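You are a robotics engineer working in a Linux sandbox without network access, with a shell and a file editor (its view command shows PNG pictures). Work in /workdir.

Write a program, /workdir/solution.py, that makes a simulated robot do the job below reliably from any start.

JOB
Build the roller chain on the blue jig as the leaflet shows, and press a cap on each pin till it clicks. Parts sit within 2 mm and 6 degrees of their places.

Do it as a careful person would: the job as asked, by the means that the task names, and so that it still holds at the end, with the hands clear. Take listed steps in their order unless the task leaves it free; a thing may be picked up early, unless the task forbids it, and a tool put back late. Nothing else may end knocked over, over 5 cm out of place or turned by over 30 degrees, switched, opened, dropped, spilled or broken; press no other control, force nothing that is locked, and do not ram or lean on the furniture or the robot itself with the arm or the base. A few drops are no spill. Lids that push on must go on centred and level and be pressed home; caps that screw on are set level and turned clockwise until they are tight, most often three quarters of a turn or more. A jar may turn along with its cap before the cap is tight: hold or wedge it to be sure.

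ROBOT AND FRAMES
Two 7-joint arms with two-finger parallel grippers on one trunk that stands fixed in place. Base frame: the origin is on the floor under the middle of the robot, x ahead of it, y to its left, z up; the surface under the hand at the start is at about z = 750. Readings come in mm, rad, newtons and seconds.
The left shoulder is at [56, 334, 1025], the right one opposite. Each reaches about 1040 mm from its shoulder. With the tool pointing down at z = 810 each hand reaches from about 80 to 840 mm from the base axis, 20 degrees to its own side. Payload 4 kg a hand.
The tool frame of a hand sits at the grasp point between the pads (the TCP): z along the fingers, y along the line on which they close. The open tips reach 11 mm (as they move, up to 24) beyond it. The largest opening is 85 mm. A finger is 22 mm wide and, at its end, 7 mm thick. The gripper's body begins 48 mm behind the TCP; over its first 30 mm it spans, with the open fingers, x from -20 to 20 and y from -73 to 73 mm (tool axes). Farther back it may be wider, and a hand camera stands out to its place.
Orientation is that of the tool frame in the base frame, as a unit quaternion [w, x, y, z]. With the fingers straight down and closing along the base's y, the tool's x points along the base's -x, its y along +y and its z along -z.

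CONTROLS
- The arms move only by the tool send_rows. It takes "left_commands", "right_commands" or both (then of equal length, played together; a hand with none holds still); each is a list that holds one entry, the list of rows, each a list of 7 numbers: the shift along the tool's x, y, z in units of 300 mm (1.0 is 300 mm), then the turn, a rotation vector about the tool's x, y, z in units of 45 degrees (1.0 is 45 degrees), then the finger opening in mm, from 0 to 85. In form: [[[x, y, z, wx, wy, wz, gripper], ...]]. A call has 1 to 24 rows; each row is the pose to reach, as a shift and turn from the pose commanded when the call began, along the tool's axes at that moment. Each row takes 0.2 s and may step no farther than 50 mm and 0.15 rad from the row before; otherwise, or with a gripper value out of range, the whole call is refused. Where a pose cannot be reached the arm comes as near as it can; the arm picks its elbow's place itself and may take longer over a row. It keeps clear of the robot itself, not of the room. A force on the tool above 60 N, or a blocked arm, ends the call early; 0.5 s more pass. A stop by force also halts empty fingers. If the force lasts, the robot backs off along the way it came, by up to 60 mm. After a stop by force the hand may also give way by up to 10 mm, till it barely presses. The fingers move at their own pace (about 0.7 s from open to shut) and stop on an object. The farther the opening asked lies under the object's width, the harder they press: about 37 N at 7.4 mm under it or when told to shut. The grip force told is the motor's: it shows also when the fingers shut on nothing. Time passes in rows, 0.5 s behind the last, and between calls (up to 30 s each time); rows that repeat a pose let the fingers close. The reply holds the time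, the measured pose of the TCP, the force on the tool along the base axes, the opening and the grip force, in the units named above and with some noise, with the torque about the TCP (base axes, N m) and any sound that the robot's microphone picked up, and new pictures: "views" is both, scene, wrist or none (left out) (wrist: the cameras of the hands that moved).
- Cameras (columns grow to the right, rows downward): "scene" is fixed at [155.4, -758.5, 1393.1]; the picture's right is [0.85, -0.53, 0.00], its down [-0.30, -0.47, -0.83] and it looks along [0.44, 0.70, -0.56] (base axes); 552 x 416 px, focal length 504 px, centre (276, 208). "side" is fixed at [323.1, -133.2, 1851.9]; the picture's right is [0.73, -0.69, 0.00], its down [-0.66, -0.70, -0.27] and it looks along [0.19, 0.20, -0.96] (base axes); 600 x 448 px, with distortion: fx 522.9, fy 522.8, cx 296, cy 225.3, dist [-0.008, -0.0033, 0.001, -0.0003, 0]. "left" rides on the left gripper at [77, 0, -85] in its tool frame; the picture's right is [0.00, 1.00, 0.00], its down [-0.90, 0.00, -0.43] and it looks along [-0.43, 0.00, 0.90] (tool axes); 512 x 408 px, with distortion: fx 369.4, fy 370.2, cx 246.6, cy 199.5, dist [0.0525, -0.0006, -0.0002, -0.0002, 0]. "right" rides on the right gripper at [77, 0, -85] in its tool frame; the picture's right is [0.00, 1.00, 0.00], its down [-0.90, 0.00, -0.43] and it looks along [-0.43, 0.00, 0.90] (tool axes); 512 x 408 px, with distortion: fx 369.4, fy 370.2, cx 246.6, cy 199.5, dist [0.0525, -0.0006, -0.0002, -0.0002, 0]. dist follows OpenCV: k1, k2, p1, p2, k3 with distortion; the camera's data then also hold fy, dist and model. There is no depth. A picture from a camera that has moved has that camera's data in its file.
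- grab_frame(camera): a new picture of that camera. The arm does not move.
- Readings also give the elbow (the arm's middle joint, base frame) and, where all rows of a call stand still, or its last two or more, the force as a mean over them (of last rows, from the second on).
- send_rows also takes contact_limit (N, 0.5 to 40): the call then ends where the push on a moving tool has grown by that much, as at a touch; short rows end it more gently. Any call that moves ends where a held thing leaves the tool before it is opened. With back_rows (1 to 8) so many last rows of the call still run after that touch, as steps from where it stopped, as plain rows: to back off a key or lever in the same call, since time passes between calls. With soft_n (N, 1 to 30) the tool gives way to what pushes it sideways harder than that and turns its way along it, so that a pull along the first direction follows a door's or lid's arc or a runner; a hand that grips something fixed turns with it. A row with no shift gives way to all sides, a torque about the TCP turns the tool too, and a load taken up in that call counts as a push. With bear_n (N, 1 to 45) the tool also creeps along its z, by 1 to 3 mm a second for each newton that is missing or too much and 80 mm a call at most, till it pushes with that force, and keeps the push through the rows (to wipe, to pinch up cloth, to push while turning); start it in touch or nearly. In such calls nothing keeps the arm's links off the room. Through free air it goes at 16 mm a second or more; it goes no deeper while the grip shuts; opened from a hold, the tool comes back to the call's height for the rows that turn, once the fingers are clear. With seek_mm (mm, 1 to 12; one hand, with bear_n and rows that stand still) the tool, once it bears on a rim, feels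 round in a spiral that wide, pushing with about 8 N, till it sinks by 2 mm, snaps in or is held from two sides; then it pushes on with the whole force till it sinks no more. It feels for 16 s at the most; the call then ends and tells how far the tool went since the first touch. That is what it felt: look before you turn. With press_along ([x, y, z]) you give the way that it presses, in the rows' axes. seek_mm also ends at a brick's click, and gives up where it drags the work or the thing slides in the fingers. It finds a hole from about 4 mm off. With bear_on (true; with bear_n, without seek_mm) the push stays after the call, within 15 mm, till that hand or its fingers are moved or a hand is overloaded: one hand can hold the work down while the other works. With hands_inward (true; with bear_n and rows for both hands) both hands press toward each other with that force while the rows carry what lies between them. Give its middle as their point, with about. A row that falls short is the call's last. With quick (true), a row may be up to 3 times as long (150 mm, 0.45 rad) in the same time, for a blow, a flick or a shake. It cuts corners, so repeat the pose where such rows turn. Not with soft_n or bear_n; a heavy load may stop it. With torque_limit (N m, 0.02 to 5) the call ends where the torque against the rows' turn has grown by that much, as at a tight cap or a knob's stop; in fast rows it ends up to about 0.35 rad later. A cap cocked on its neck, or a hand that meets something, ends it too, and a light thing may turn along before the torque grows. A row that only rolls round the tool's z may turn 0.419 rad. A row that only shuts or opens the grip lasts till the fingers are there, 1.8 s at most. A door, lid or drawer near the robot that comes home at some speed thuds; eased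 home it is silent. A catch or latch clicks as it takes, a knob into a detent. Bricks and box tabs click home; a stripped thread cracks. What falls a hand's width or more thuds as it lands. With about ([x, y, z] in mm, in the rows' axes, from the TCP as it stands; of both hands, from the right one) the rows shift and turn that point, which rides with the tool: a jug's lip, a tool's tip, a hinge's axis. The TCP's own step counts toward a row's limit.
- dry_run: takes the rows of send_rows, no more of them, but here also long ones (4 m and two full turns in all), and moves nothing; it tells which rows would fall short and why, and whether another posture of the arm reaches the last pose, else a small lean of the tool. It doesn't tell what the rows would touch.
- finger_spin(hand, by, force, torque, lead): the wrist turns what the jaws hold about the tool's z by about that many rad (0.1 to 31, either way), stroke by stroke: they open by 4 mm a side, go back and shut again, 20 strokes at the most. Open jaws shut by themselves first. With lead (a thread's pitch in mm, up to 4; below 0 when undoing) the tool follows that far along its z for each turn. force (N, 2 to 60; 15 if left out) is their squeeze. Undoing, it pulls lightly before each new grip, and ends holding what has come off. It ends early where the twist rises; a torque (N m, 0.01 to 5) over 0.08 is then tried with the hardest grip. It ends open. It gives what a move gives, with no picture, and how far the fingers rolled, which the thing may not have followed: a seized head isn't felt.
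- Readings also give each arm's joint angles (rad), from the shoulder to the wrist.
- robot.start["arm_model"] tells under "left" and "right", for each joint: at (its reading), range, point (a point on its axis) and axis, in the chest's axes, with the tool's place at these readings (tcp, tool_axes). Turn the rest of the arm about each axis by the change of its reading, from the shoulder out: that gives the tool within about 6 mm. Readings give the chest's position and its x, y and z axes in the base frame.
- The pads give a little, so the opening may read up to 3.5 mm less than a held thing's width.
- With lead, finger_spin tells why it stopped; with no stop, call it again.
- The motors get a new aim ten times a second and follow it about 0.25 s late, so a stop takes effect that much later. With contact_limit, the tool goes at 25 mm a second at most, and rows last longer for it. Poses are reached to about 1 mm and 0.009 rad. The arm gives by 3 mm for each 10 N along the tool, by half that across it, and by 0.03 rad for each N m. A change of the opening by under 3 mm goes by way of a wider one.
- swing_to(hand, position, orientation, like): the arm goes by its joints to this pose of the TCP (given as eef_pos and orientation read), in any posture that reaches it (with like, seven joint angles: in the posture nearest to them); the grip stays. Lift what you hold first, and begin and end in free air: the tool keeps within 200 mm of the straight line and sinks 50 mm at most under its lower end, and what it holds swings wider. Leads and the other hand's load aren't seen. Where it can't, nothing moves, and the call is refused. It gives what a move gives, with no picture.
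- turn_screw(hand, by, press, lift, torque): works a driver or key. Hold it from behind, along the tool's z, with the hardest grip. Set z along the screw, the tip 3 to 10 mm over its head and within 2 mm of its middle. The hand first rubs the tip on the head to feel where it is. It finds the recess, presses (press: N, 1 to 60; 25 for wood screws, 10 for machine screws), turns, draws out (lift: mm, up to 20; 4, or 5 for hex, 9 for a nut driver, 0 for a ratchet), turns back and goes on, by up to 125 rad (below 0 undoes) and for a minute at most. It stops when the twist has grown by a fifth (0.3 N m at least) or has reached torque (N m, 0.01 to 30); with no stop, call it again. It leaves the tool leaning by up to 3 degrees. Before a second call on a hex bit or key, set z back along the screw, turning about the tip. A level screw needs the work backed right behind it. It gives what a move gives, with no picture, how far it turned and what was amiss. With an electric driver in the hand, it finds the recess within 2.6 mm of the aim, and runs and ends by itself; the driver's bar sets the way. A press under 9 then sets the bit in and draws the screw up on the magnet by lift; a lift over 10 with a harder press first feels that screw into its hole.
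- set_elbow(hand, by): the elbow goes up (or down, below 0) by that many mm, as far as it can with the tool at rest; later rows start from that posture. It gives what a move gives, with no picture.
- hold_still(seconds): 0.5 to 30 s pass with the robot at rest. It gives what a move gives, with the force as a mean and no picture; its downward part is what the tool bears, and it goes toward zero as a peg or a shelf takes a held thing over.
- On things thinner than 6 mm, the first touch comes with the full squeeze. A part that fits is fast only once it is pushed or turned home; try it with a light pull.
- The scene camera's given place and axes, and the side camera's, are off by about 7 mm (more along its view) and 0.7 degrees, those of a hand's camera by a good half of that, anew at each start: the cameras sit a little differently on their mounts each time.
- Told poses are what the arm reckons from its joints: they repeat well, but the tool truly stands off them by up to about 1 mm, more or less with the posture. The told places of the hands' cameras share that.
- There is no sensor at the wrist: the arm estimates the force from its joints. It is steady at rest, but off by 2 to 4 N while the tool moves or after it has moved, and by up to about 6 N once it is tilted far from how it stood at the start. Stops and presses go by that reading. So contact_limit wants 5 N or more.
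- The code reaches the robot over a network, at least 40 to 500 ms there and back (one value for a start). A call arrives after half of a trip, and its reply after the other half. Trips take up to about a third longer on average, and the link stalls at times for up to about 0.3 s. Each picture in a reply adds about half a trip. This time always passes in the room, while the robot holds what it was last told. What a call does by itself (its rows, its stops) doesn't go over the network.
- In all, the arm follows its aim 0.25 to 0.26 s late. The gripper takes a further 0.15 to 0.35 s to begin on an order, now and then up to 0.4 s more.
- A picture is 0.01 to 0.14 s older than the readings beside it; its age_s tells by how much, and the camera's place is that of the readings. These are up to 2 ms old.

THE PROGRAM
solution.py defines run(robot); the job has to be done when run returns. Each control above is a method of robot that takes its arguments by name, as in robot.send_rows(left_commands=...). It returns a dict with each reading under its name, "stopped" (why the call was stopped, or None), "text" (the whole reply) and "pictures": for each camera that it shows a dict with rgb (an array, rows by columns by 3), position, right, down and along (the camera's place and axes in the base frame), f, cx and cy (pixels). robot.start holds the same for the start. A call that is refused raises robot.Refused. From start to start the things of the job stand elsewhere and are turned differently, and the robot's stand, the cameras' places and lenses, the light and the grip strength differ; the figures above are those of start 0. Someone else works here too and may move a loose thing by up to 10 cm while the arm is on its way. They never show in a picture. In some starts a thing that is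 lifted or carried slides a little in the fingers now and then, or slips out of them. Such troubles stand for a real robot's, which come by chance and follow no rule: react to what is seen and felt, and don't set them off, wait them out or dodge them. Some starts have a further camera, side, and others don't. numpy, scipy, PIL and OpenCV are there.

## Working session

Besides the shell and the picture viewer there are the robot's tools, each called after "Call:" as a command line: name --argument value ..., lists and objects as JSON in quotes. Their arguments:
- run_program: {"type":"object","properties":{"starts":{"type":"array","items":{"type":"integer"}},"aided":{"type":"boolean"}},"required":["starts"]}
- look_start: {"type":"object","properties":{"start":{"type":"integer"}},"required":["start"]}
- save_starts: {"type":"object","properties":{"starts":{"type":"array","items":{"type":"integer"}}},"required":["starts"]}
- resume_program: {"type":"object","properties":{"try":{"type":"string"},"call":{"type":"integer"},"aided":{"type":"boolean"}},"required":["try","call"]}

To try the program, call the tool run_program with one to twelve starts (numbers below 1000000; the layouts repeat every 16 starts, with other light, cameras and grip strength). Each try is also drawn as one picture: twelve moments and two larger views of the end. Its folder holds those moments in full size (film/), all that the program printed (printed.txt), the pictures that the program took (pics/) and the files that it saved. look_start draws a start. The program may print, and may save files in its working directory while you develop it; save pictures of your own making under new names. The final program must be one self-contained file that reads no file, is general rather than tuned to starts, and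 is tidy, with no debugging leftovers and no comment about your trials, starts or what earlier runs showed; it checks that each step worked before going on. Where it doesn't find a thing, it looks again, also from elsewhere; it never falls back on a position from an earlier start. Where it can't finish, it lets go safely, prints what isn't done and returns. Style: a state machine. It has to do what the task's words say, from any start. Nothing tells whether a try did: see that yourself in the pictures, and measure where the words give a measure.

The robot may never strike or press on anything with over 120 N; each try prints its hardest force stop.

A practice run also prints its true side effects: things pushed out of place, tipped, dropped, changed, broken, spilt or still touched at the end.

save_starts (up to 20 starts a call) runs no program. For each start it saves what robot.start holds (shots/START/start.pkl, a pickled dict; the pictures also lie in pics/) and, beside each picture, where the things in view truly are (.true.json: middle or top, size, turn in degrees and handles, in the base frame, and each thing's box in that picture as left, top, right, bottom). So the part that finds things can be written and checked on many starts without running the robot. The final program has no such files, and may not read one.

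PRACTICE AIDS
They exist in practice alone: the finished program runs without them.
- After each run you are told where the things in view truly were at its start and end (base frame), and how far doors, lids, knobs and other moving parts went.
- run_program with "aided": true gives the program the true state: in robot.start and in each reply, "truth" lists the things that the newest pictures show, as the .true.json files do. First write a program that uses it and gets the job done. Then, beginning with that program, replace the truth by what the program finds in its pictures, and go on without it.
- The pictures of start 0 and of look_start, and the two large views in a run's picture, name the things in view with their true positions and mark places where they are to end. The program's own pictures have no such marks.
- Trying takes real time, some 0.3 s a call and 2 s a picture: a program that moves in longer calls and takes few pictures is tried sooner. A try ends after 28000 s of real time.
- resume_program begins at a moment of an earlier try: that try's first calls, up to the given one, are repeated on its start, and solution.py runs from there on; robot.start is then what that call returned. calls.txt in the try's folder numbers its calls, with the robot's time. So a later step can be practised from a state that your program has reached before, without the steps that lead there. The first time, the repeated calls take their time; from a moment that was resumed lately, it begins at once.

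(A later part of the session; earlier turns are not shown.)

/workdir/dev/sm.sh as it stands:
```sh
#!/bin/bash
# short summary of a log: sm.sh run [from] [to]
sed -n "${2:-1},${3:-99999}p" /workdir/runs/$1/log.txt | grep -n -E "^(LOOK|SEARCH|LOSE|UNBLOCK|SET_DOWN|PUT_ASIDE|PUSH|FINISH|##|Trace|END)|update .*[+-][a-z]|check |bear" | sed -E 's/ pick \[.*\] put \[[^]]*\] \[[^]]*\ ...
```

```bash
cd /workdir; W=170 dev/sm.sh 014_start0 | sed -n '/lower plate 2 is in place/,$p' | grep -v "check upper" | head -70; echo; for s in 1 6 10 12 15; do echo $s; dev/sm.sh 014_start$s | grep -E "bear|PUSH|PUT_|SET_|LOSE|UNBL|SEARCH|None|update" | tail -n +2 | cut -c1-110; done
```

```text
298:## lower plate 2 is in place
300:LOOK link[ 737. -174. 765.]t0c0.70 r roller link 1 cost 2.8
332: check roller link 1 0.71 [ 0.1 -0.1 1.2 -0.8 -0. -0.1]
333:## roller link 1 is in place
335:LOOK link[426. 151. 765.]t0c0.67 l roller link 3 cost 0.6
368: check roller link 3 0.68 [ 0.8 -0.5 0.5 0.2 -0. -0. ]
369:## roller link 3 is in place
371:LOOK link[749. 75. 765.]t0c0.64 l None cost 16.7
383:SET_DOWN 
390:LOOK link[459. 0. 766.]t0c0.61 l roller link 2 cost 1.3
422: check roller link 2 0.68 [ 0.7 -0.1 0.9 0.4 0.4 -0. ]
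423:## roller link 2 is in place
425:LOOK plate[ 649. -162. 758.]t37c0.61 r None cost 21.8
431: update 8.5s -cap[721. 219. 755.]t0c0.35 +cap[721. 224. 755.]t180c0.46
439:LOOK plate[ 649. -162. 758.]t37c0.61 r None cost 21.8
453:LOOK plate[ 649. -162. 758.]t37c0.61 r None cost 23.0
458: update 8.1s -plate[ 649. -162. 752.]t0c0.19 +plate[ 642. -164. 756.]t3c0.53 +plate[ 641. -165. 760.]t0c0.49 +plate[ 642. -164. 752.]t0c0.44
460:LOOK plate[ 641. -165. 760.]t0c0.49 r None cost 16.6
465: update 7.4s -plate[ 641. -167. 760.]t0c0.29 +plate[ 626. -177. 770.]t0c0.43
467:LOOK plate[ 626. -177. 770.]t0c0.43 r upper plate 1 cost 2.1
472: update 10.9s -plate[ 627. -176. 770.]t0c0.19
474:LOOK plate[ 641. -165. 760.]t0c0.49 r None cost 15.2
479: update 10.0s -plate[ 641. -164. 759.]t30c0.63
481:SEARCH 
484: update 2.8s -cap[719. 219. 755.]t180c0.54 +cap[719. 219. 755.]t0c0.77
489: update 3.6s +plate[ 622. -175. 770.]t0c0.44
493:LOOK plate[ 622. -175. 770.]t0c0.44 r upper plate 1 cost 2.0
498: update 11.3s -plate[ 625. -176. 770.]t0c0.19
500:SEARCH 
531: update 4.3s +plate[ 641. -165. 759.]t28c0.54 +plate[ 637. -166. 763.]t28c0.51 +plate[ 633. -167. 768.]t29c0.48
535:SEARCH 
550: update 1.9s +pin[686. 171. 787.]t13c0.42
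557: update 2.3s -plate[ 632. -169. 764.]t24c0.51
608: update 3.6s -plate[ 641. -165. 764.]t0c0.27
613: update 2.3s -pin[683. 170. 774.]t0c0.06
717: update 3.2s +pin[ 667. -200. 766.]t94c0.71
737: update 3.2s -pin[ 670. -202. 766.]t94c0.01
804: update 3.3s -plate[ 641. -167. 760.]t0c0.28
814: update 2.3s +pin[ 664. -199. 776.]t94c0.59 +pin[ 667. -199. 766.]t94c0.47
895:## No plate was found that the hands can take.
896:FINISH 
899:## Not done: upper plate 1, upper plate 2, cap 1, cap 2, cap 3, cap 4
900:END 351.311206095

1
71: 56 t162 send r [637.3 -16.1 804.1] [-150. -9. 0.] op11.9 F[0 1 0] bear6 seek3 stopped in row 2 (right hand
153:SEARCH 
156: update 4.2s -pin[ 714. -126. 758.]t94c0.43
169: update 3.4s +pin[ 702. -110. 770.]t94c0.44
172:LOOK pin[ 702. -110. 770.]t94c0.44 r None cost 71.6
177: update 6.1s -cap[ 772. -286. 755.]t0c0.28 -pin[ 697. -112. 758.]t94c0.01 +cap[ 772. -281. 755.]t0c0.78
179:LOOK pin[ 716. -125. 758.]t94c0.77 r None cost 70.3
184: update 7.7s +pin[ 672. -330. 776.]t94c0.46
192:SET_DOWN 
199:LOOK pin[460. 58. 756.]t94c0.79 l None cost 38.1
205: update 6.6s +pin[ 607. -227. 790.]t171c0.44
213:SET_DOWN 
257:LOOK pin[ 607. -227. 790.]t171c0.44 l None cost 18.0
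264: update 6.3s -pin[ 670. -327. 776.]t94c0.05 -pin[ 608. -226. 786.]t180c0.07
409:LOOK link[841. 153. 765.]t0c0.54 l None cost 23.2
422:SET_DOWN 
540: update 2.1s +cap[ 597. -485. 776.]t95c0.48
575: update 6.2s -cap[ 600. -482. 777.]t90c0.04
6
369: update 7.8s +pin[ 435. -333. 766.]t94c0.47
404: update 8.7s -pin[ 440. -325. 766.]t94c0.01
494: 275 t525 send r [588.3 -15.9 829.9] [-150. -8. -0.] op18.3 F[-1 2 2] bear6 seek3 stopped in row 2 (right 
10
141: 92 t208 send l [ 587.7 -113.6 804.9] [150. -9. 0.] op12.0 F[-2 0 1] bear6 seek3 stopped in row 2 (left ha
228: update 10.3s +pin[ 506. -345. 766.]t94c0.50 +pin[ 510. -340. 776.]t94c0.45
263: update 11.5s -pin[ 510. -338. 766.]t94c0.01 -pin[ 513. -340. 776.]t94c0.00
568: 315 t614 send r [589.3 -14.6 832.4] [-135. 0. 0.] op17.6 F[ 0 0 -2] bear6 seek3 stopped in row 2 (right h
12
227: update 10.4s +pin[ 406. -476. 764.]t94c0.46
373: update 8.8s -pin[ 411. -467. 764.]t94c0.00
454:PUT_ASIDE 
457:SET_DOWN 
490: 276 t532 send l [538. -64.9 829.5] [135. -1. -1.] op18.5 F[ 3 -1 -1] bear6 seek3 stopped in row 2 (left h
501:PUSH 
571:PUT_ASIDE 
574:SET_DOWN 
15
495: 276 t497 send r [591.5 -15.2 829.7] [-165. 0. 0.] op18.4 F[-4 0 0] bear6 seek3 stopped in row 2 (right ha
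```

```bash
cd /workdir; grep -n -E "^(LOOK|LOSE|GRASP|SET_D|PUT_|##)|update" runs/014_start0/log.txt | sed -n '/pin 1 is/,/roller link 1/p' | cut -c1-190;  sed -n '425,480p' runs/014_start0/log.txt | cut -c1-170 | grep -v -E "update|CHOOSE"
```

```text
182:## pin 1 is in place
184:LOOK plate[ 666. -354.  770.]t0c0.71 r pick [ 666.4 -353.8  790.9] [-170.    0.    0.] put [639.4 -39.8 788.9] [-90.  -0.   0.] lower plate 1 cost 0.8
190:     update 11.1s
191:GRASP plate[ 665. -354.  770.]t0c0.66 r pick [ 665.1 -354.   790.8] [-169.   -0.    0.] put [639.4 -39.8 788.3] [-90.   0.   0.] lower plate 1 cost 0.8
198:LOSE 
199:## A plate slipped out of the fingers.
204:     update 5.2s
208:     update 4.3s +plate[ 651. -163.  763.]t20c0.65 +plate[ 649. -168.  768.]t18c0.56
210:LOOK plate[ 658. -300.  770.]t0c0.70 r pick [ 655.  -300.8  790.8] [-170.   -8.    0.] put [639.4 -42.6 788.8] [-90.  -8.   0.] lower plate 1 cost 1.0
215:     update 13.5s
216:GRASP plate[ 656. -301.  770.]t0c0.60 r pick [ 655.8 -300.9  790.7] [-170.   -0.    0.] put [639.4 -39.8 788.3] [-90.   0.  -0.] lower plate 1 cost 0.8
243:## lower plate 1 is in place
245:LOOK plate[ 637. -195.  770.]t0c0.65 r pick [ 637.2 -197.4  785.2] [100.  16.   0.] put [482.7  -1.  766.8] [160.  16.   0.] None cost 19.2
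250:     update 8.3s
251:GRASP plate[ 637. -194.  770.]t0c0.58 r pick [ 638.8 -202.   784. ] [-80. -48.  -0.] put [525.  54. 766.] [-50. -48.  -0.] None cost 45.3
258:LOOK plate[ 637. -194.  770.]t0c0.58 r pick [ 638.8 -202.   784. ] [-80. -48.  -0.] put [525.  54. 766.] [-50. -48.  -0.] None cost 45.3
263:     update 7.5s -plate[ 639. -194.  770.]t0c0.11
265:LOOK plate[ 648. -249.  770.]t0c0.62 r pick [ 645.4 -249.1  790.8] [-170.   -8.    0.] put [639.4  57.4 788.8] [-90.  -8.   0.] lower plate 2 cost 2.8
270:     update 11.9s -plate[ 649. -166.  770.]t0c0.32
271:GRASP plate[ 647. -248.  770.]t0c0.54 r pick [ 644.  -248.3  790.9] [-170.   -8.    0.] put [639.4  57.4 788.5] [-90.  -8.  -0.] lower plate 2 cost 2.8
298:## lower plate 2 is in place
300:LOOK link[ 737. -174.  765.]t0c0.70 r pick [ 736.6 -176.   778.6] [-102.   -8.    0.] put [639.3 -91.6 798.6] [-90.  -8.   0.] roller link 1 cost 2.8
LOOK plate[ 649. -162.  758.]t37c0.61 r pick [ 649.  -167.2  772. ] [89. 32.  2.] put [456.2  -1.1 766.7] [-166.   -5.    0.] None cost 21.8
  247 t560 send l [ 400.9  469.1 1042. ] [120.   0.   0.] op85.2 F[ 1  0 -2]   
  248 t567 send r [ 580.6 -221.4  858. ] [89. 32.  2.] op85.2 F[-1  0  0]   
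  249 pic
  250 t568 send r [ 651.  -206.3  836.1] [89. 32.  2.] op85.2 F[-1  0 -1]   
  251 pic
GRASP plate[ 649. -162.  758.]t37c0.61 r pick [ 649.  -167.2  772. ] [89. 32.  2.] put [456.2  -1.1 766.7] [-166.   -5.    0.] None cost 21.8
  252 t579 send r [ 648.4 -167.1  796.3] [89. 32.  2.] op85.2 F[ 0 -1 -1]   
  253 t581 send r [ 649.6 -166.   773.4] [89. 32.  2.] op85.2 F[-1  1  2] cont7  
  254 t583 send r [ 654.4 -175.2  781.3] [89. 32.  1.] op0.0 F[ -1 -10  13]   
  255 t586 send r [ 654.3 -175.5  781.4] [89. 32.  1.] op85.2 F[-1 -1 -1]   
  256 t588 send r [ 649.3 -167.4  821.9] [89. 32.  2.] op85.2 F[-1  1 -1]   
  257 t589 send r [ 654.2 -175.6  831.3] [89. 32.  1.] op85.2 F[ 0  1 -1]   
LOOK plate[ 649. -162.  758.]t37c0.61 r pick [ 649.  -167.2  772. ] [89. 32.  2.] put [456.2  -1.1 766.7] [-166.   -5.    0.] None cost 21.8
  258 t590 send r [ 582.1 -220.5  859.4] [89. 32.  2.] op85.2 F[-1  2  0]   
  259 pic
  260 t592 send r [ 650.6 -206.6  835.3] [89. 32.  2.] op85.2 F[-2 -1 -1]   
  261 pic
GRASP plate[ 649. -162.  758.]t37c0.61 r pick [ 649.  -167.2  772. ] [-91. -32.  -2.] put [460.9   3.8 766.7] [-106.    5.   -0.] None cost 23.0
  262 t607 send r [ 649.1 -172.3  830. ] [-113.  -15.   -1.] op85.2 F[ 1 -1 -1]   
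  263 t609 send r [ 649.9 -166.6  796.8] [-91. -32.  -2.] op85.2 F[-1  0  0]   
  264 t611 send r [ 648.2 -167.1  771.5] [-91. -32.  -2.] op85.2 F[-1  0  1] cont7  
  265 t614 send r [ 653.3 -174.   782. ] [-91. -32.  -1.] op0.0 F[-1 -8 16]   
  266 t616 send r [ 653.4 -174.1  782.3] [-91. -32.  -1.] op85.2 F[ 0 -1  0]   
  267 t618 send r [ 649.  -167.6  820.9] [-91. -32.  -2.] op85.2 F[-1 -1  0]   
  268 t619 send r [ 653.3 -174.   833. ] [-91. -32.  -1.] op85.2 F[ 0  0 -1]   
LOOK plate[ 649. -162.  758.]t37c0.61 r pick [ 649.  -167.2  772. ] [-91. -32.  -2.] put [460.9   3.8 766.7] [-106.    5.   -0.] None cost 23.0
  269 t620 send r [ 581.  -220.3  858.4] [-91. -32.  -2.] op85.2 F[1 1 0]   
  270 pic
  271 t622 send r [ 651.7 -207.7  835.1] [-91. -32.  -2.] op85.2 F[-1  0  0]   
  272 pic
LOOK plate[ 641. -165.  760.]t0c0.49 r pick [ 641.3 -164.9  774.8] [-89.  -0.  -0.] put [460.    0.  766.9] [-104.   -0.   -0.] None cost 16.6
  273 t634 send r [ 570.6 -165.7  874.8] [-89.  -0.   0.] op85.2 F[ 1 -1  1]   
  274 pic
  275 t636 send r [ 641.7 -164.2  850.4] [-89.  -0.   0.] op85.2 F[ 2 -2  0]   
  276 pic
LOOK plate[ 626. -177.  770.]t0c0.43 r pick [ 625.8 -177.   793.6] [-180.   -0.   -0.] put [639.4 -39.8 826.6] [-90.   0.   0.] upper plate 1 cost 2.1
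  277 t648 send r [ 626.9 -246.8  893.5] [-179.   -0.   -0.] op85.2 F[1 0 0]   
  278 pic
  279 t650 send r [ 625.7 -178.6  867.7] [-180.    0.    0.] op85.2 F[ 0 -1  1]   
  280 pic
LOOK plate[ 641. -165.  760.]t0c0.49 r pick [ 641.3 -164.9  773.2] [-89.  -0.  -0.] put [460.   -0.  765.3] [-104.   -0.   -0.] None cost 15.2
  281 t665 send r [ 571.4 -165.1  875. ] [-89.  -0.   0.] op85.2 F[ 0 -1 -1]   
  282 pic
  283 t667 send r [ 641.1 -165.7  846.8] [-89.  -0.  -0.] op85.2 F[ 1 -1  1]   
  284 pic
```

```bash
cd /workdir; ls; wc -l dev/src/*.py; cat dev/build.py; cat dev/dbg.py; cat dev/lib.py; cat dev/sm.sh; cat dev/ed.py
```

```text
dev
pics
runs
shots
solution.py
start0
tr.py
  135 dev/src/a_geometry.py
  153 dev/src/b_shapes.py
  253 dev/src/c_view.py
  275 dev/src/d_scene.py
  159 dev/src/e_hand.py
  176 dev/src/f_plan.py
  366 dev/src/g_job.py
 1517 total
import glob,sys,re
s=''.join(open(f).read().rstrip('\n')+'\n\n\n' for f in sorted(glob.glob('/workdir/dev/src/[a-z]_*.py'))).rstrip('\n')+'\n'
def before(mark,line):
    global s
    assert s.count(mark)==1,(mark,s.count(mark)); i=s.index(mark); j=s.rindex('\n',0,i)+1
    ind=re.match(' *',s[j:]).group(); s=s[:j]+ind+line+'\n'+s[j:]
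if len(sys.argv)>1:
    job=s[s.index('    # ---- states'):]; states=re.findall(r'\n    def (\w+)\(self\)',job)
    before("if norm(error[:2]) <","log('     align err',error*[1,1,1,57,57,57],'jig',(seat@slot.pose.inverse()).pos-self.scene.jig.pose.pos)")
    before("return (seen.credit or 0) > least","log(f'     check {slot.name} {seen.credit or 0:.2f}',seen.pose.twist_from(seat)*[1,1,1,57,57,57])")
    before("return self.hand.clicked if self.plan","log(f'     gap {self.gap():.1f}')")
    before("return pose if mark >","log(f'     held {mark:.2f} change',pose.twist_from(hold)*[1,1,1,57,57,57])")
    s+=f'STATES={states}\n'+open('/workdir/dev/dbg.py').read()
open('/workdir/solution.py','w').write(s); compile(s,'s','exec'); print(len(s.splitlines()),'lines')


# ==== development only
import builtins, pickle, time, traceback
np.set_printoptions(suppress=True, precision=1, linewidth=250)
_N = [0]
def log(*a):
    with open('log.txt', 'a') as f: builtins.print(*a, file=f)
def print(*a):
    log('##', *a)
    if 'in place' not in str(a[0]): builtins.print(*a)
def fp(p): return f"{p.pos} {(tool_angles(p.rot) / DEG).round()}"
def ft(t): return f"{t.shape.name}{t.pose.pos.round()}t{np.degrees(np.arccos(np.clip(t.pose.rot[2, 2], -1, 1))):.0f}c{t.credit or 0:.2f}"
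_JOB = [None]
class Spy:
    def __init__(s, r): s.r = r; s.start = r.start; s.Refused = r.Refused
    def __getattr__(s, n):
        f = getattr(s.r, n)
        def g(**k):
            L = f(**k); _N[0] += 1
            if n == 'grab_frame':
                J = _JOB[0]; H = J.hands[k['camera'] == 'right']; d = dict(L['pictures'][H.name])
                d.update({'cam': H.name, H.name + '_pose': (H.pose.pos, H.pose.rot), H.name + '_opening': H.opening, 'truth': L.get('truth'), 'mount': (H.mount.pos, H.mount.rot), 'grey': H.grey, 'state': J.statename,
                          'hold': J.hold and (J.hold.pos, J.hold.rot), 'shape': J.plan and J.plan.part.shape.name, 'slot': J.plan and J.plan.slot and J.plan.slot.name,
                          'things': J.scene and [(t.shape.name, t.pose.pos, t.pose.rot, t.credit, next((x.name for x, u in J.scene.built.items() if u is t), None)) for t in J.scene.things()]})
                pickle.dump(d, open(f'{_N[0]:03d}_{J.statename}.pkl', 'wb')); log(f'  {_N[0]} pic')
                return L
            h = k.get('hand') or ('left' if 'left_commands' in k else 'right'); w, x, y, z = L[h + '_orientation']
            extra = ' | '.join(l[:170] for l in L['text'].split('\n') if not l.startswith(('t:', 'left_', 'right_', 'chest', 'left joints', 'right joints', 'truth', 'stopped in row')))
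            st = L['stopped'] and ('CONTACT' if 'force on the tool changed' in L['stopped'] else L['stopped'][:150])
            log(f"  {_N[0]} t{L['t']:.0f} {n[:4]} {h[0]} {fp(Pose(L[h + '_eef_pos'], Rotation.from_quat([x, y, z, w]).as_matrix()))} op{L[h + '_opening']} F{np.round(L[h + '_contact_force']).astype(int)}", ' '.join(f'{a[:4]}{b}' for a, b in k.items() if 'comm' not in a and a not in ('hand', 'press_along')), st or '', extra)
            return L
        return g
def _wrap(name):
    f = getattr(Job, name)
    def g(s):
        s.statename = name; P = s.plan
        log(name.upper(), (f"{ft(P.part)} {P.hand.name[0]} pick {fp(P.pick)} put {fp(P.put)} {P.slot and P.slot.name} cost {P.cost:.1f}" if name in ('look', 'grasp') else ''))
        return f(s)
    setattr(Job, name, g)
for _n in STATES: _wrap(_n)
_upd = Scene.update
def _update(s, *a, **k):
    old = list(s.loose); t0 = time.process_time(); _upd(s, *a, **k)
    log(f"     update {time.process_time() - t0:.1f}s", *['-' + ft(t) for t in old if t not in s.loose], *['+' + ft(t) for t in s.loose if t not in old])
Scene.update = _update
def run(robot):
    J = _JOB[0] = Job(Spy(robot)); J.statename = 'init'
    try: J.run()
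    except Exception: log(traceback.format_exc()); builtins.print(traceback.format_exc()[-600:])
    log('END', time.process_time())
import glob,pickle,sys,os,time,json
HERE=os.path.dirname(os.path.abspath(__file__))
for _f in sorted(glob.glob(HERE+'/src/[a-z]_*.py')): exec(compile(open(_f).read(),_f,'exec'))
from PIL import Image
np.set_printoptions(suppress=True,precision=2,linewidth=200)
def rundir(s): return glob.glob(HERE+f'/../runs/00[67]_start{s}')[0]
def told(d):
    u,_,vt=np.linalg.svd(np.array([d['right'],d['down'],d['along']],float).T); return Pose(d['position'],u@vt)
def raw(f):
    d=pickle.load(open(f,'rb')); d['file']=f; d['tool']=Pose(*d[d['cam']+'_pose']); d['op']=d[d['cam']+'_opening']; return d
def mk(d,mount,grey=(1,1,1)):
    v=View(d,d['tool'],max(d['op'],0),mount,grey); v.d=d; return v
def CAL(s): return {h:(m if h.startswith('g') else Pose(*m)) for h,m in pickle.load(open(HERE+'/cal.pk','rb'))[s].items()}
def views(s,pat='*',dirs=None):
    c=CAL(s); return [mk(d,c[d['cam']],c['g'+d['cam']]) for D in (dirs or [rundir(s)]) for d in map(raw,sorted(glob.glob(D+f'/{pat}.pkl')))]
KIND={'chain pin':PIN,'roller link':LINK,'retaining cap':CAP,'outer plate':PLATE}
def draw(v,things,S=2,others=(),fingers=False,box=None,gamma=.7):
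    im=cv2.resize((255*(v.rgb/255.)**gamma).astype(np.uint8),None,fx=S,fy=S,interpolation=cv2.INTER_CUBIC)
    for t in things:
        for a in (Outline(v,t,[*things,*others]).pixels+.5)*S-.5: cv2.circle(im,(int(a[0]*8),int(a[1]*8)),9,(0,255,0),-1,cv2.LINE_AA,3)
    if fingers:
        for p in v.fingers.pieces: cv2.polylines(im,[cv2.convexHull(((v.project(v.tool(p))+.5)*S).astype(np.int32))],True,(255,255,0),1)
    if box:
        c=np.clip((v.project(things[0].pose.pos)*S).astype(int),box,[im.shape[1]-box,im.shape[0]-box]); im=im[c[1]-box:c[1]+box,c[0]-box:c[0]+box]
    return im
def sheet(ims,cols,name='a'):
    h=max(i.shape[0] for i in ims); w=max(i.shape[1] for i in ims); W=np.zeros((h*((len(ims)+cols-1)//cols),w*cols,3),np.uint8)
    for k,i in enumerate(ims): W[k//cols*h:k//cols*h+i.shape[0],k%cols*w:k%cols*w+i.shape[1]]=i
    Image.fromarray(W).save(HERE+f'/../pics/{name}.png')
def true_things(d):
    out=[]
    for t in d['truth'] or []:
        if t['name'] in KIND:
            sh=KIND[t['name']]; p=np.array(t['centre'],float); T=Thing(sh,Pose(p,spin(t['yaw']*DEG*Z))); T.tilt=t['tilt']; T.raw=t
            if sh is LINK and not t['tilt'] and p[2]==765: T.pose.pos[2]=765.3
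            out.append(T)
    return out
def dv(f):
    d=raw(f); v=mk(d,Pose(*d['mount']),d['grey']); return v
SH={s.name:s for s in (PIN,CAP,PLATE,LINK,JIG,STAND,REST)}
def known(v):
    out=[]
    for n,p,r,c,b in v.d['things'] or []:
        t=Thing(SH[n],Pose(p,r)); t.credit=c; t.built=b; out.append(t)
    return out
def heldthing(v): return Thing(SH[v.d['shape']],v.tool@Pose(*v.d['hold']))
def pk(run,n): return dv(glob.glob(HERE+f'/../runs/{run}/{n:03d}_*.pkl')[0])
#!/bin/bash
# short summary of a log: sm.sh run [from] [to]
sed -n "${2:-1},${3:-99999}p" /workdir/runs/$1/log.txt | grep -n -E "^(LOOK|SEARCH|LOSE|UNBLOCK|SET_DOWN|PUT_ASIDE|PUSH|FINISH|##|Trace|END)|update .*[+-][a-z]|check |bear" | sed -E 's/ pick \[.*\] put \[[^]]*\] \[[^]]*\]//; s/ +/ /g; s/the (left|right) tool went since the first touch/went/' | cut -c1-${W:-150}
import re
def sub(p,a,b):
    p='/workdir/dev/src/'+p; s=open(p).read(); assert s.count(a)==1,(p,s.count(a),a[:80]); open(p,'w').write(s.replace(a,b))
def between(p,a,b,new):
    """replace from marker a up to (not including) marker b"""
    p='/workdir/dev/src/'+p; s=open(p).read(); i=s.index(a); j=s.index(b,i+1) if b else len(s); open(p,'w').write(s[:i]+new+s[j:])
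```

```bash
cd /workdir; cat dev/src/a_geometry.py dev/src/b_shapes.py
```

```text
"""Builds the roller chain on the blue jig: pins, outer plates, roller links, outer plates, caps.

Lengths are in mm, angles in rad, and poses in the robot's base frame unless a name says otherwise.
"""
from collections import Counter, namedtuple
from contextlib import suppress
from copy import copy
from functools import cached_property, lru_cache
from itertools import combinations, product
from operator import itemgetter

import cv2
import numpy as np
from scipy.linalg import block_diag
from scipy.optimize import least_squares
from scipy.spatial import ConvexHull
from scipy.spatial.transform import Rotation

# ---------------------------------------------------------------- geometry

X, Y, Z = np.eye(3)
DEG = np.pi / 180
FINGERS_DOWN = np.diag([-1.0, 1.0, -1.0])


def norm(vector):
    return float(np.sqrt(np.dot(vector, vector)))


def unit(vectors):
    return vectors / (np.linalg.norm(vectors, axis=-1, keepdims=True) + 1e-12)


def cross(a, b):
    return np.array([a[1] * b[2] - a[2] * b[1], a[2] * b[0] - a[0] * b[2], a[0] * b[1] - a[1] * b[0]])


def wrap(angle):
    return (angle + np.pi) % (2 * np.pi) - np.pi


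def spin(rotvec):
    return cv2.Rodrigues(np.asarray(rotvec, float))[0]


def trued(rot):
    """The rotation without the rounding errors that products of rotations gather."""
    return 1.5 * rot - 0.5 * rot @ rot.T @ rot


def rotvec_of(rot):
    return Rotation.from_matrix(rot).as_rotvec()


def tool_rot(yaw, lean=0.0, roll=0.0):
    """A tool that points down, leant about its closing axis; a lean below 0 raises the camera."""
    return spin(yaw * Z) @ spin(-lean * Y) @ spin(roll * X) @ FINGERS_DOWN


def tool_angles(rot):
    """Yaw, lean and roll, as tool_rot takes them."""
    m = rot @ FINGERS_DOWN
    return np.array([np.arctan2(m[1, 0], m[0, 0]), np.arcsin(np.clip(m[2, 0], -1, 1)),
                     np.arctan2(m[2, 1], m[2, 2])])


class Pose:
    def __init__(self, pos=(0, 0, 0), rot=np.eye(3)):
        self.pos, self.rot = np.array(pos, float), rot

    def __matmul__(self, other):
        return Pose(self.pos + self.rot @ other.pos, self.rot @ other.rot)

    def __call__(self, points):
        return np.asarray(points) @ self.rot.T + self.pos

    def local(self, points):
        return (points - self.pos) @ self.rot

    def inverse(self):
        return Pose(-self.pos @ self.rot, self.rot.T)

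    def raised(self, height):
        return Pose(self.pos + height * Z, self.rot)

    def nudged(self, twist, pivot=None):
        """Turned about the pivot (or its own origin) by the last three numbers and shifted by the first three."""
        pivot, turn = self.pos if pivot is None else pivot, spin(twist[3:])
        return Pose(pivot + turn @ (self.pos - pivot) + twist[:3], trued(turn @ self.rot))

    def twist_from(self, other):
        return np.r_[self.pos - other.pos, rotvec_of(self.rot @ other.rot.T)]

    def distance(self, other, lever):
        """How far apart the two poses are, with a turn counted at a lever of this length."""
        return norm(self.twist_from(other) * np.repeat([1, lever], 3))


class Solids:
    """A body made of convex pieces, each given by its corners."""

    def __init__(self, pieces):
        self.pieces = [np.array(piece, float) for piece in pieces]
        faces = [np.unique(ConvexHull(piece).equations.round(5), axis=0) for piece in self.pieces]
        most = max(map(len, faces))
        self.faces = np.array([np.resize(face, (most, 4)) for face in faces])
        self.corners = np.concatenate(self.pieces)
        self.cores = np.concatenate([piece.mean(0) + share * (piece - piece.mean(0))
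                                     for piece in self.pieces for share in (0.15, 0.5)])
        self.radius = np.linalg.norm(self.corners, axis=1).max()

    def depth(self, points):
        """How deep the deepest of the points lies in the body; below 0 where all are outside."""
        return -(self.faces[..., :3] @ points.T + self.faces[..., 3:]).max(1).min()

    def blocks(self, points, eye):
        """Which of the points the body hides from the eye."""
        normals, offsets = self.faces[..., :3], self.faces[..., 3:]
        at_point = normals @ points.T + offsets
        slope = (normals @ eye)[..., None] + offsets - at_point
        crossing = -at_point / np.where(abs(slope) < 1e-9, 1e-9, slope)
        enter = np.where(slope < 0, crossing, 0).max(1)
        leave = np.where(slope < 0, 1, crossing).min(1)
        return (np.maximum(enter, 0) < np.minimum(leave, 1)).any(0)


def disc(x, low, high, radius):
    angles = np.arange(12) * np.pi / 6
    return [(x + radius * np.cos(a), radius * np.sin(a), z) for a in angles for z in (low, high)]


def box(xs, ys, zs):
    return list(product(xs, ys, zs))


# ---------------------------------------------------------------- what the parts look like

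TABLE = 750.0
PITCH = 50.0
SPIKE_HEIGHT, POST_HEIGHT, RAIL_HEIGHT = 20.0, 32.0, 10.0


def circle(x, y, radius, count):
    angles = (np.arange(count) + 0.5) * 2 * np.pi / count
    outward = np.c_[np.cos(angles), np.sin(angles)]
    return [x, y] + radius * outward, outward


def rectangle(half_x, half_y, step, y=0.0):
    xs, ys = (np.linspace(-half, half, 2 * round(2 * half / step) + 1)[1::2] for half in (half_x, half_y))
    sides = [(x, y + s * half_y, 0, s) for s in (1, -1) for x in xs]
    sides += [(s * half_x, y + along, s, 0) for s in (1, -1) for along in ys]
    return np.hsplit(np.array(sides), 2)


def side_plate():
    """The outline of a chain plate: two round ends and a waist."""
    ends, outward = circle(PITCH / 2, 0, 12.9, 26)
    keep = outward[:, 0] > -0.5
    x = np.linspace(-15, 15, 11)
    waist = np.c_[x, 9.9 + 0.004 * x ** 2], unit(np.c_[-0.008 * x, np.ones(len(x))])
    half = np.r_[ends[keep], waist[0]], np.r_[outward[keep], waist[1]]
    return np.r_[half[0], -half[0]], np.r_[half[1], -half[1]]


# How red, green and blue change across an edge, going away from the material.
ANY, LIGHTER, DARKER, REDDER = (0, 0, 0), (1, 1, 1), (-1, -1, -1), (1, 0, 0)
LESS_ORANGE, LESS_YELLOW = (-1, 0.5, 0.5), (-0.5, -0.5, 1)


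def rim(outline, z, face, change=ANY, crease=0.0, hole=False):
    """The edge where a wall meets a flat face that looks up (1) or down (-1).

    Its weight is 1 against the background, and crease where both surfaces show.
    """
    points, outward = outline
    count = len(points)
    return (np.c_[points, np.full(count, z)], np.c_[outward, np.zeros(count)] * (-1 if hole else 1),
            np.full(count, face), np.tile(change, (count, 1)), np.full(count, crease), np.full(count, hole))


class Shape:
    """A part: its rims, its round walls (x, from z, to z, radius, points a side, change) and its solid pieces."""

    def __init__(self, name, tint, rims, tubes, pieces):
        self.name, self.tint, self.tubes, self.solids = name, tint, tubes, Solids(pieces)
        self.points, self.walls, self.faces, self.changes, self.creases, self.holes = map(np.concatenate, zip(*rims))
        self.height = np.ptp(self.solids.corners[:, 2])

    def edges(self, eye):
        """The edges that show from eye: points, tangents, outward directions, colour changes and weights."""
        sight = eye - self.points
        face, wall = self.faces * sight[:, 2] > 0, (self.walls * sight).sum(1) > 0
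        weights = np.where(face & wall, self.creases, np.where(self.holes, face, face | wall))
        lifted = self.faces[:, None] * Z
        parts = [(self.points, np.cross(Z, self.walls), np.where(face[:, None], self.walls, lifted),
                  self.changes * (self.holes | (face != wall))[:, None], weights,
                  self.points + 0.4 * self.walls + np.where(self.holes[:, None], 1.2, 0.4) * lifted)]
        for x, low, high, radius, count, change in self.tubes:
            spread = np.arccos(min(1.0, radius / np.hypot(eye[0] - x, eye[1])))
            angles = np.arctan2(eye[1], eye[0] - x) + np.repeat([spread, -spread], count)
            outward = np.c_[np.cos(angles), np.sin(angles), 0 * angles]
            points = x * X + radius * outward + np.outer(np.tile(np.linspace(low, high, count), 2), Z)
            parts.append((points, 0 * points + Z, outward, 0 * points + change, np.ones(2 * count),
                          points + 0.4 * outward))
        *columns, probes = map(np.concatenate, zip(*parts))
        shown = np.flatnonzero(columns[4] > 0)
        shown = shown[~self.solids.blocks(probes[shown], eye)]
        return [column[shown] for column in columns]


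def plate_pieces(low, high):
    return [disc(-PITCH / 2, low, high, 12.9), disc(PITCH / 2, low, high, 12.9),
            box((-PITCH / 2, PITCH / 2), (-9.8, 9.8), (low, high))]


ENDS = (-PITCH / 2, PITCH / 2)
SPIKES = PITCH * np.array([-1.5, -0.5, 0.5, 1.5])
POSTS = PITCH * np.array([-2.5, 2.5])
STAND_SPIKES = 45 * np.array([-1.5, -0.5, 0.5, 1.5])

PIN = Shape(
    "pin", "steel",
    [rim(circle(0, 0, 5.3, 18), 23.9, 1, crease=0.5), rim(circle(0, 0, 2.45, 10), 24, 1, DARKER, 1, hole=True),
     rim(circle(0, 0, 9, 24), -20, 1, LIGHTER), rim(circle(0, 0, 9, 24), -21, -1, LIGHTER),
     rim(circle(0, 0, 5.6, 12), -23.8, -1, crease=0.5), rim(circle(0, 0, 2.45, 10), -24, -1, DARKER, 1, hole=True)],
    [(0, -17, 19, 5.9, 7, LIGHTER)],
    [disc(0, -24, 24, 5.9), disc(0, -21, -20, 9)])
CAP = Shape(
    "cap", "orange",
    [rim(circle(0, 0, 9.4, 28), 5 * s, s, LESS_ORANGE, 0.6) for s in (1, -1)]
    + [rim(circle(0, 0, 2.45, 12), 5, 1, crease=1, hole=True), rim(circle(0, 0, 6.4, 16), -5, -1, DARKER, 1, hole=True)],
    [(0, -3, 3, 9.3, 3, LESS_ORANGE)],
    [disc(0, -5, 5, 9.4)])
PLATE = Shape(
    "plate", "slate",
    [rim(side_plate(), 2 * s, s) for s in (1, -1)]
    + [rim(circle(x, 0, 6.75, 16), 2 * s, s, hole=True) for s in (1, -1) for x in ENDS],
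    [], plate_pieces(-2, 2))
LINK = Shape(
    "link", "yellow",
    [rim(side_plate(), z * s, face * s, LESS_YELLOW, 0.7) for s in (1, -1) for z, face in ((15.3, 1), (11.3, -1))]
    + [rim(circle(x, 0, 6.4, 16), 14.5 * s, s, DARKER, 1, hole=True) for s in (1, -1) for x in ENDS],
    [], plate_pieces(11.3, 15.3) + plate_pieces(-15.3, -11.3) + [disc(x, -11.3, 11.3, 11) for x in ENDS])
JIG = Shape(
    "jig", "blue",
    [rim(rectangle(164.8, 34.7, 5.5), z, face, REDDER) for z, face in ((-0.3, 1), (-10.8, -1))]
    + [rim(circle(x, 0, 10.9, 24), 9, 1, crease=1) for x in POSTS]
    + [rim(circle(x, y, 4.15, 8), 3.4, 1, crease=1) for x in (-153, 153) for y in (-24, 24)],
    [(x, 2, 14, 2.2, 5, ANY) for x in SPIKES],
    [box((-164.5, 164.5), (-34.5, 34.5), (-12, 0))] + [disc(x, 0, SPIKE_HEIGHT, 2.2) for x in SPIKES]
    + [disc(x, 0, z, radius) for x in POSTS for z, radius in ((9, 10.9), (POST_HEIGHT, 5.8))])
STAND = Shape(
    "pin stand", "wood",
    [rim(rectangle(95, 25, 6), z, face, LESS_ORANGE, 0.5) for z, face in ((0, 1), (-14, -1))],
    [(x, 2, 10, 2, 3, ANY) for x in STAND_SPIKES],
    [box((-95, 95), (-25, 25), (-14, 0))] + [disc(x, 0, 12, 2) for x in STAND_SPIKES])
REST = Shape(
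    "plate rest", "wood",
    [rim(rectangle(100, 30, 6), z, face, LESS_ORANGE, 0.5) for z, face in ((0, 1), (-8, -1))]
    + [rim(rectangle(100, 3, 6, y), RAIL_HEIGHT, 1, crease=1) for y in (-16, 16)],
    [], [box((-100, 100), (-30, 30), (-8, 0))] + [box((-100, 100), (y - 3, y + 3), (0, RAIL_HEIGHT)) for y in (-16, 16)])


class Thing:
    def __init__(self, shape, pose):
        self.shape, self.pose, self.credit = shape, pose, None


# ---------------------------------------------------------------- what the gripper looks like

def tip_reach(opening):
    """How far the finger tips stand beyond the TCP: they swing on 57.5 mm links."""
    return np.sqrt(57.5 ** 2 - (opening / 2 - 5.7) ** 2) - 33


@lru_cache(maxsize=None)
def finger_solids(opening):
    """Both fingers in the tool frame: the pads, the links behind them and the knuckles."""
    inner, tip = opening / 2, tip_reach(opening)
    pad = box((-11, 11), (0, 7.5), (-38, -4)) + box((-7.5, 7.5), (0, 7.5), [0])
    follower = box((-8, 8), (5, 10.5), [-9]) + box((-9, 9), (5, 14), [-20]) + box((-9, 9), (5, 20), [-50])
    knuckle = box((-20, 20), (1, 17), (-38, -46)) + box((-20, 20), (6 - inner, 28 - inner), [-75 - tip])
    driver = box((-12, 12), (6, 30), (-36, -46)) + box((-12, 12), (20 - inner, 72 - inner), [-62 - tip])
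    return Solids([(np.array(piece) + [0, inner, tip]) * [1, side, 1]
                   for piece in (pad, follower, knuckle, driver) for side in (1, -1)])
```

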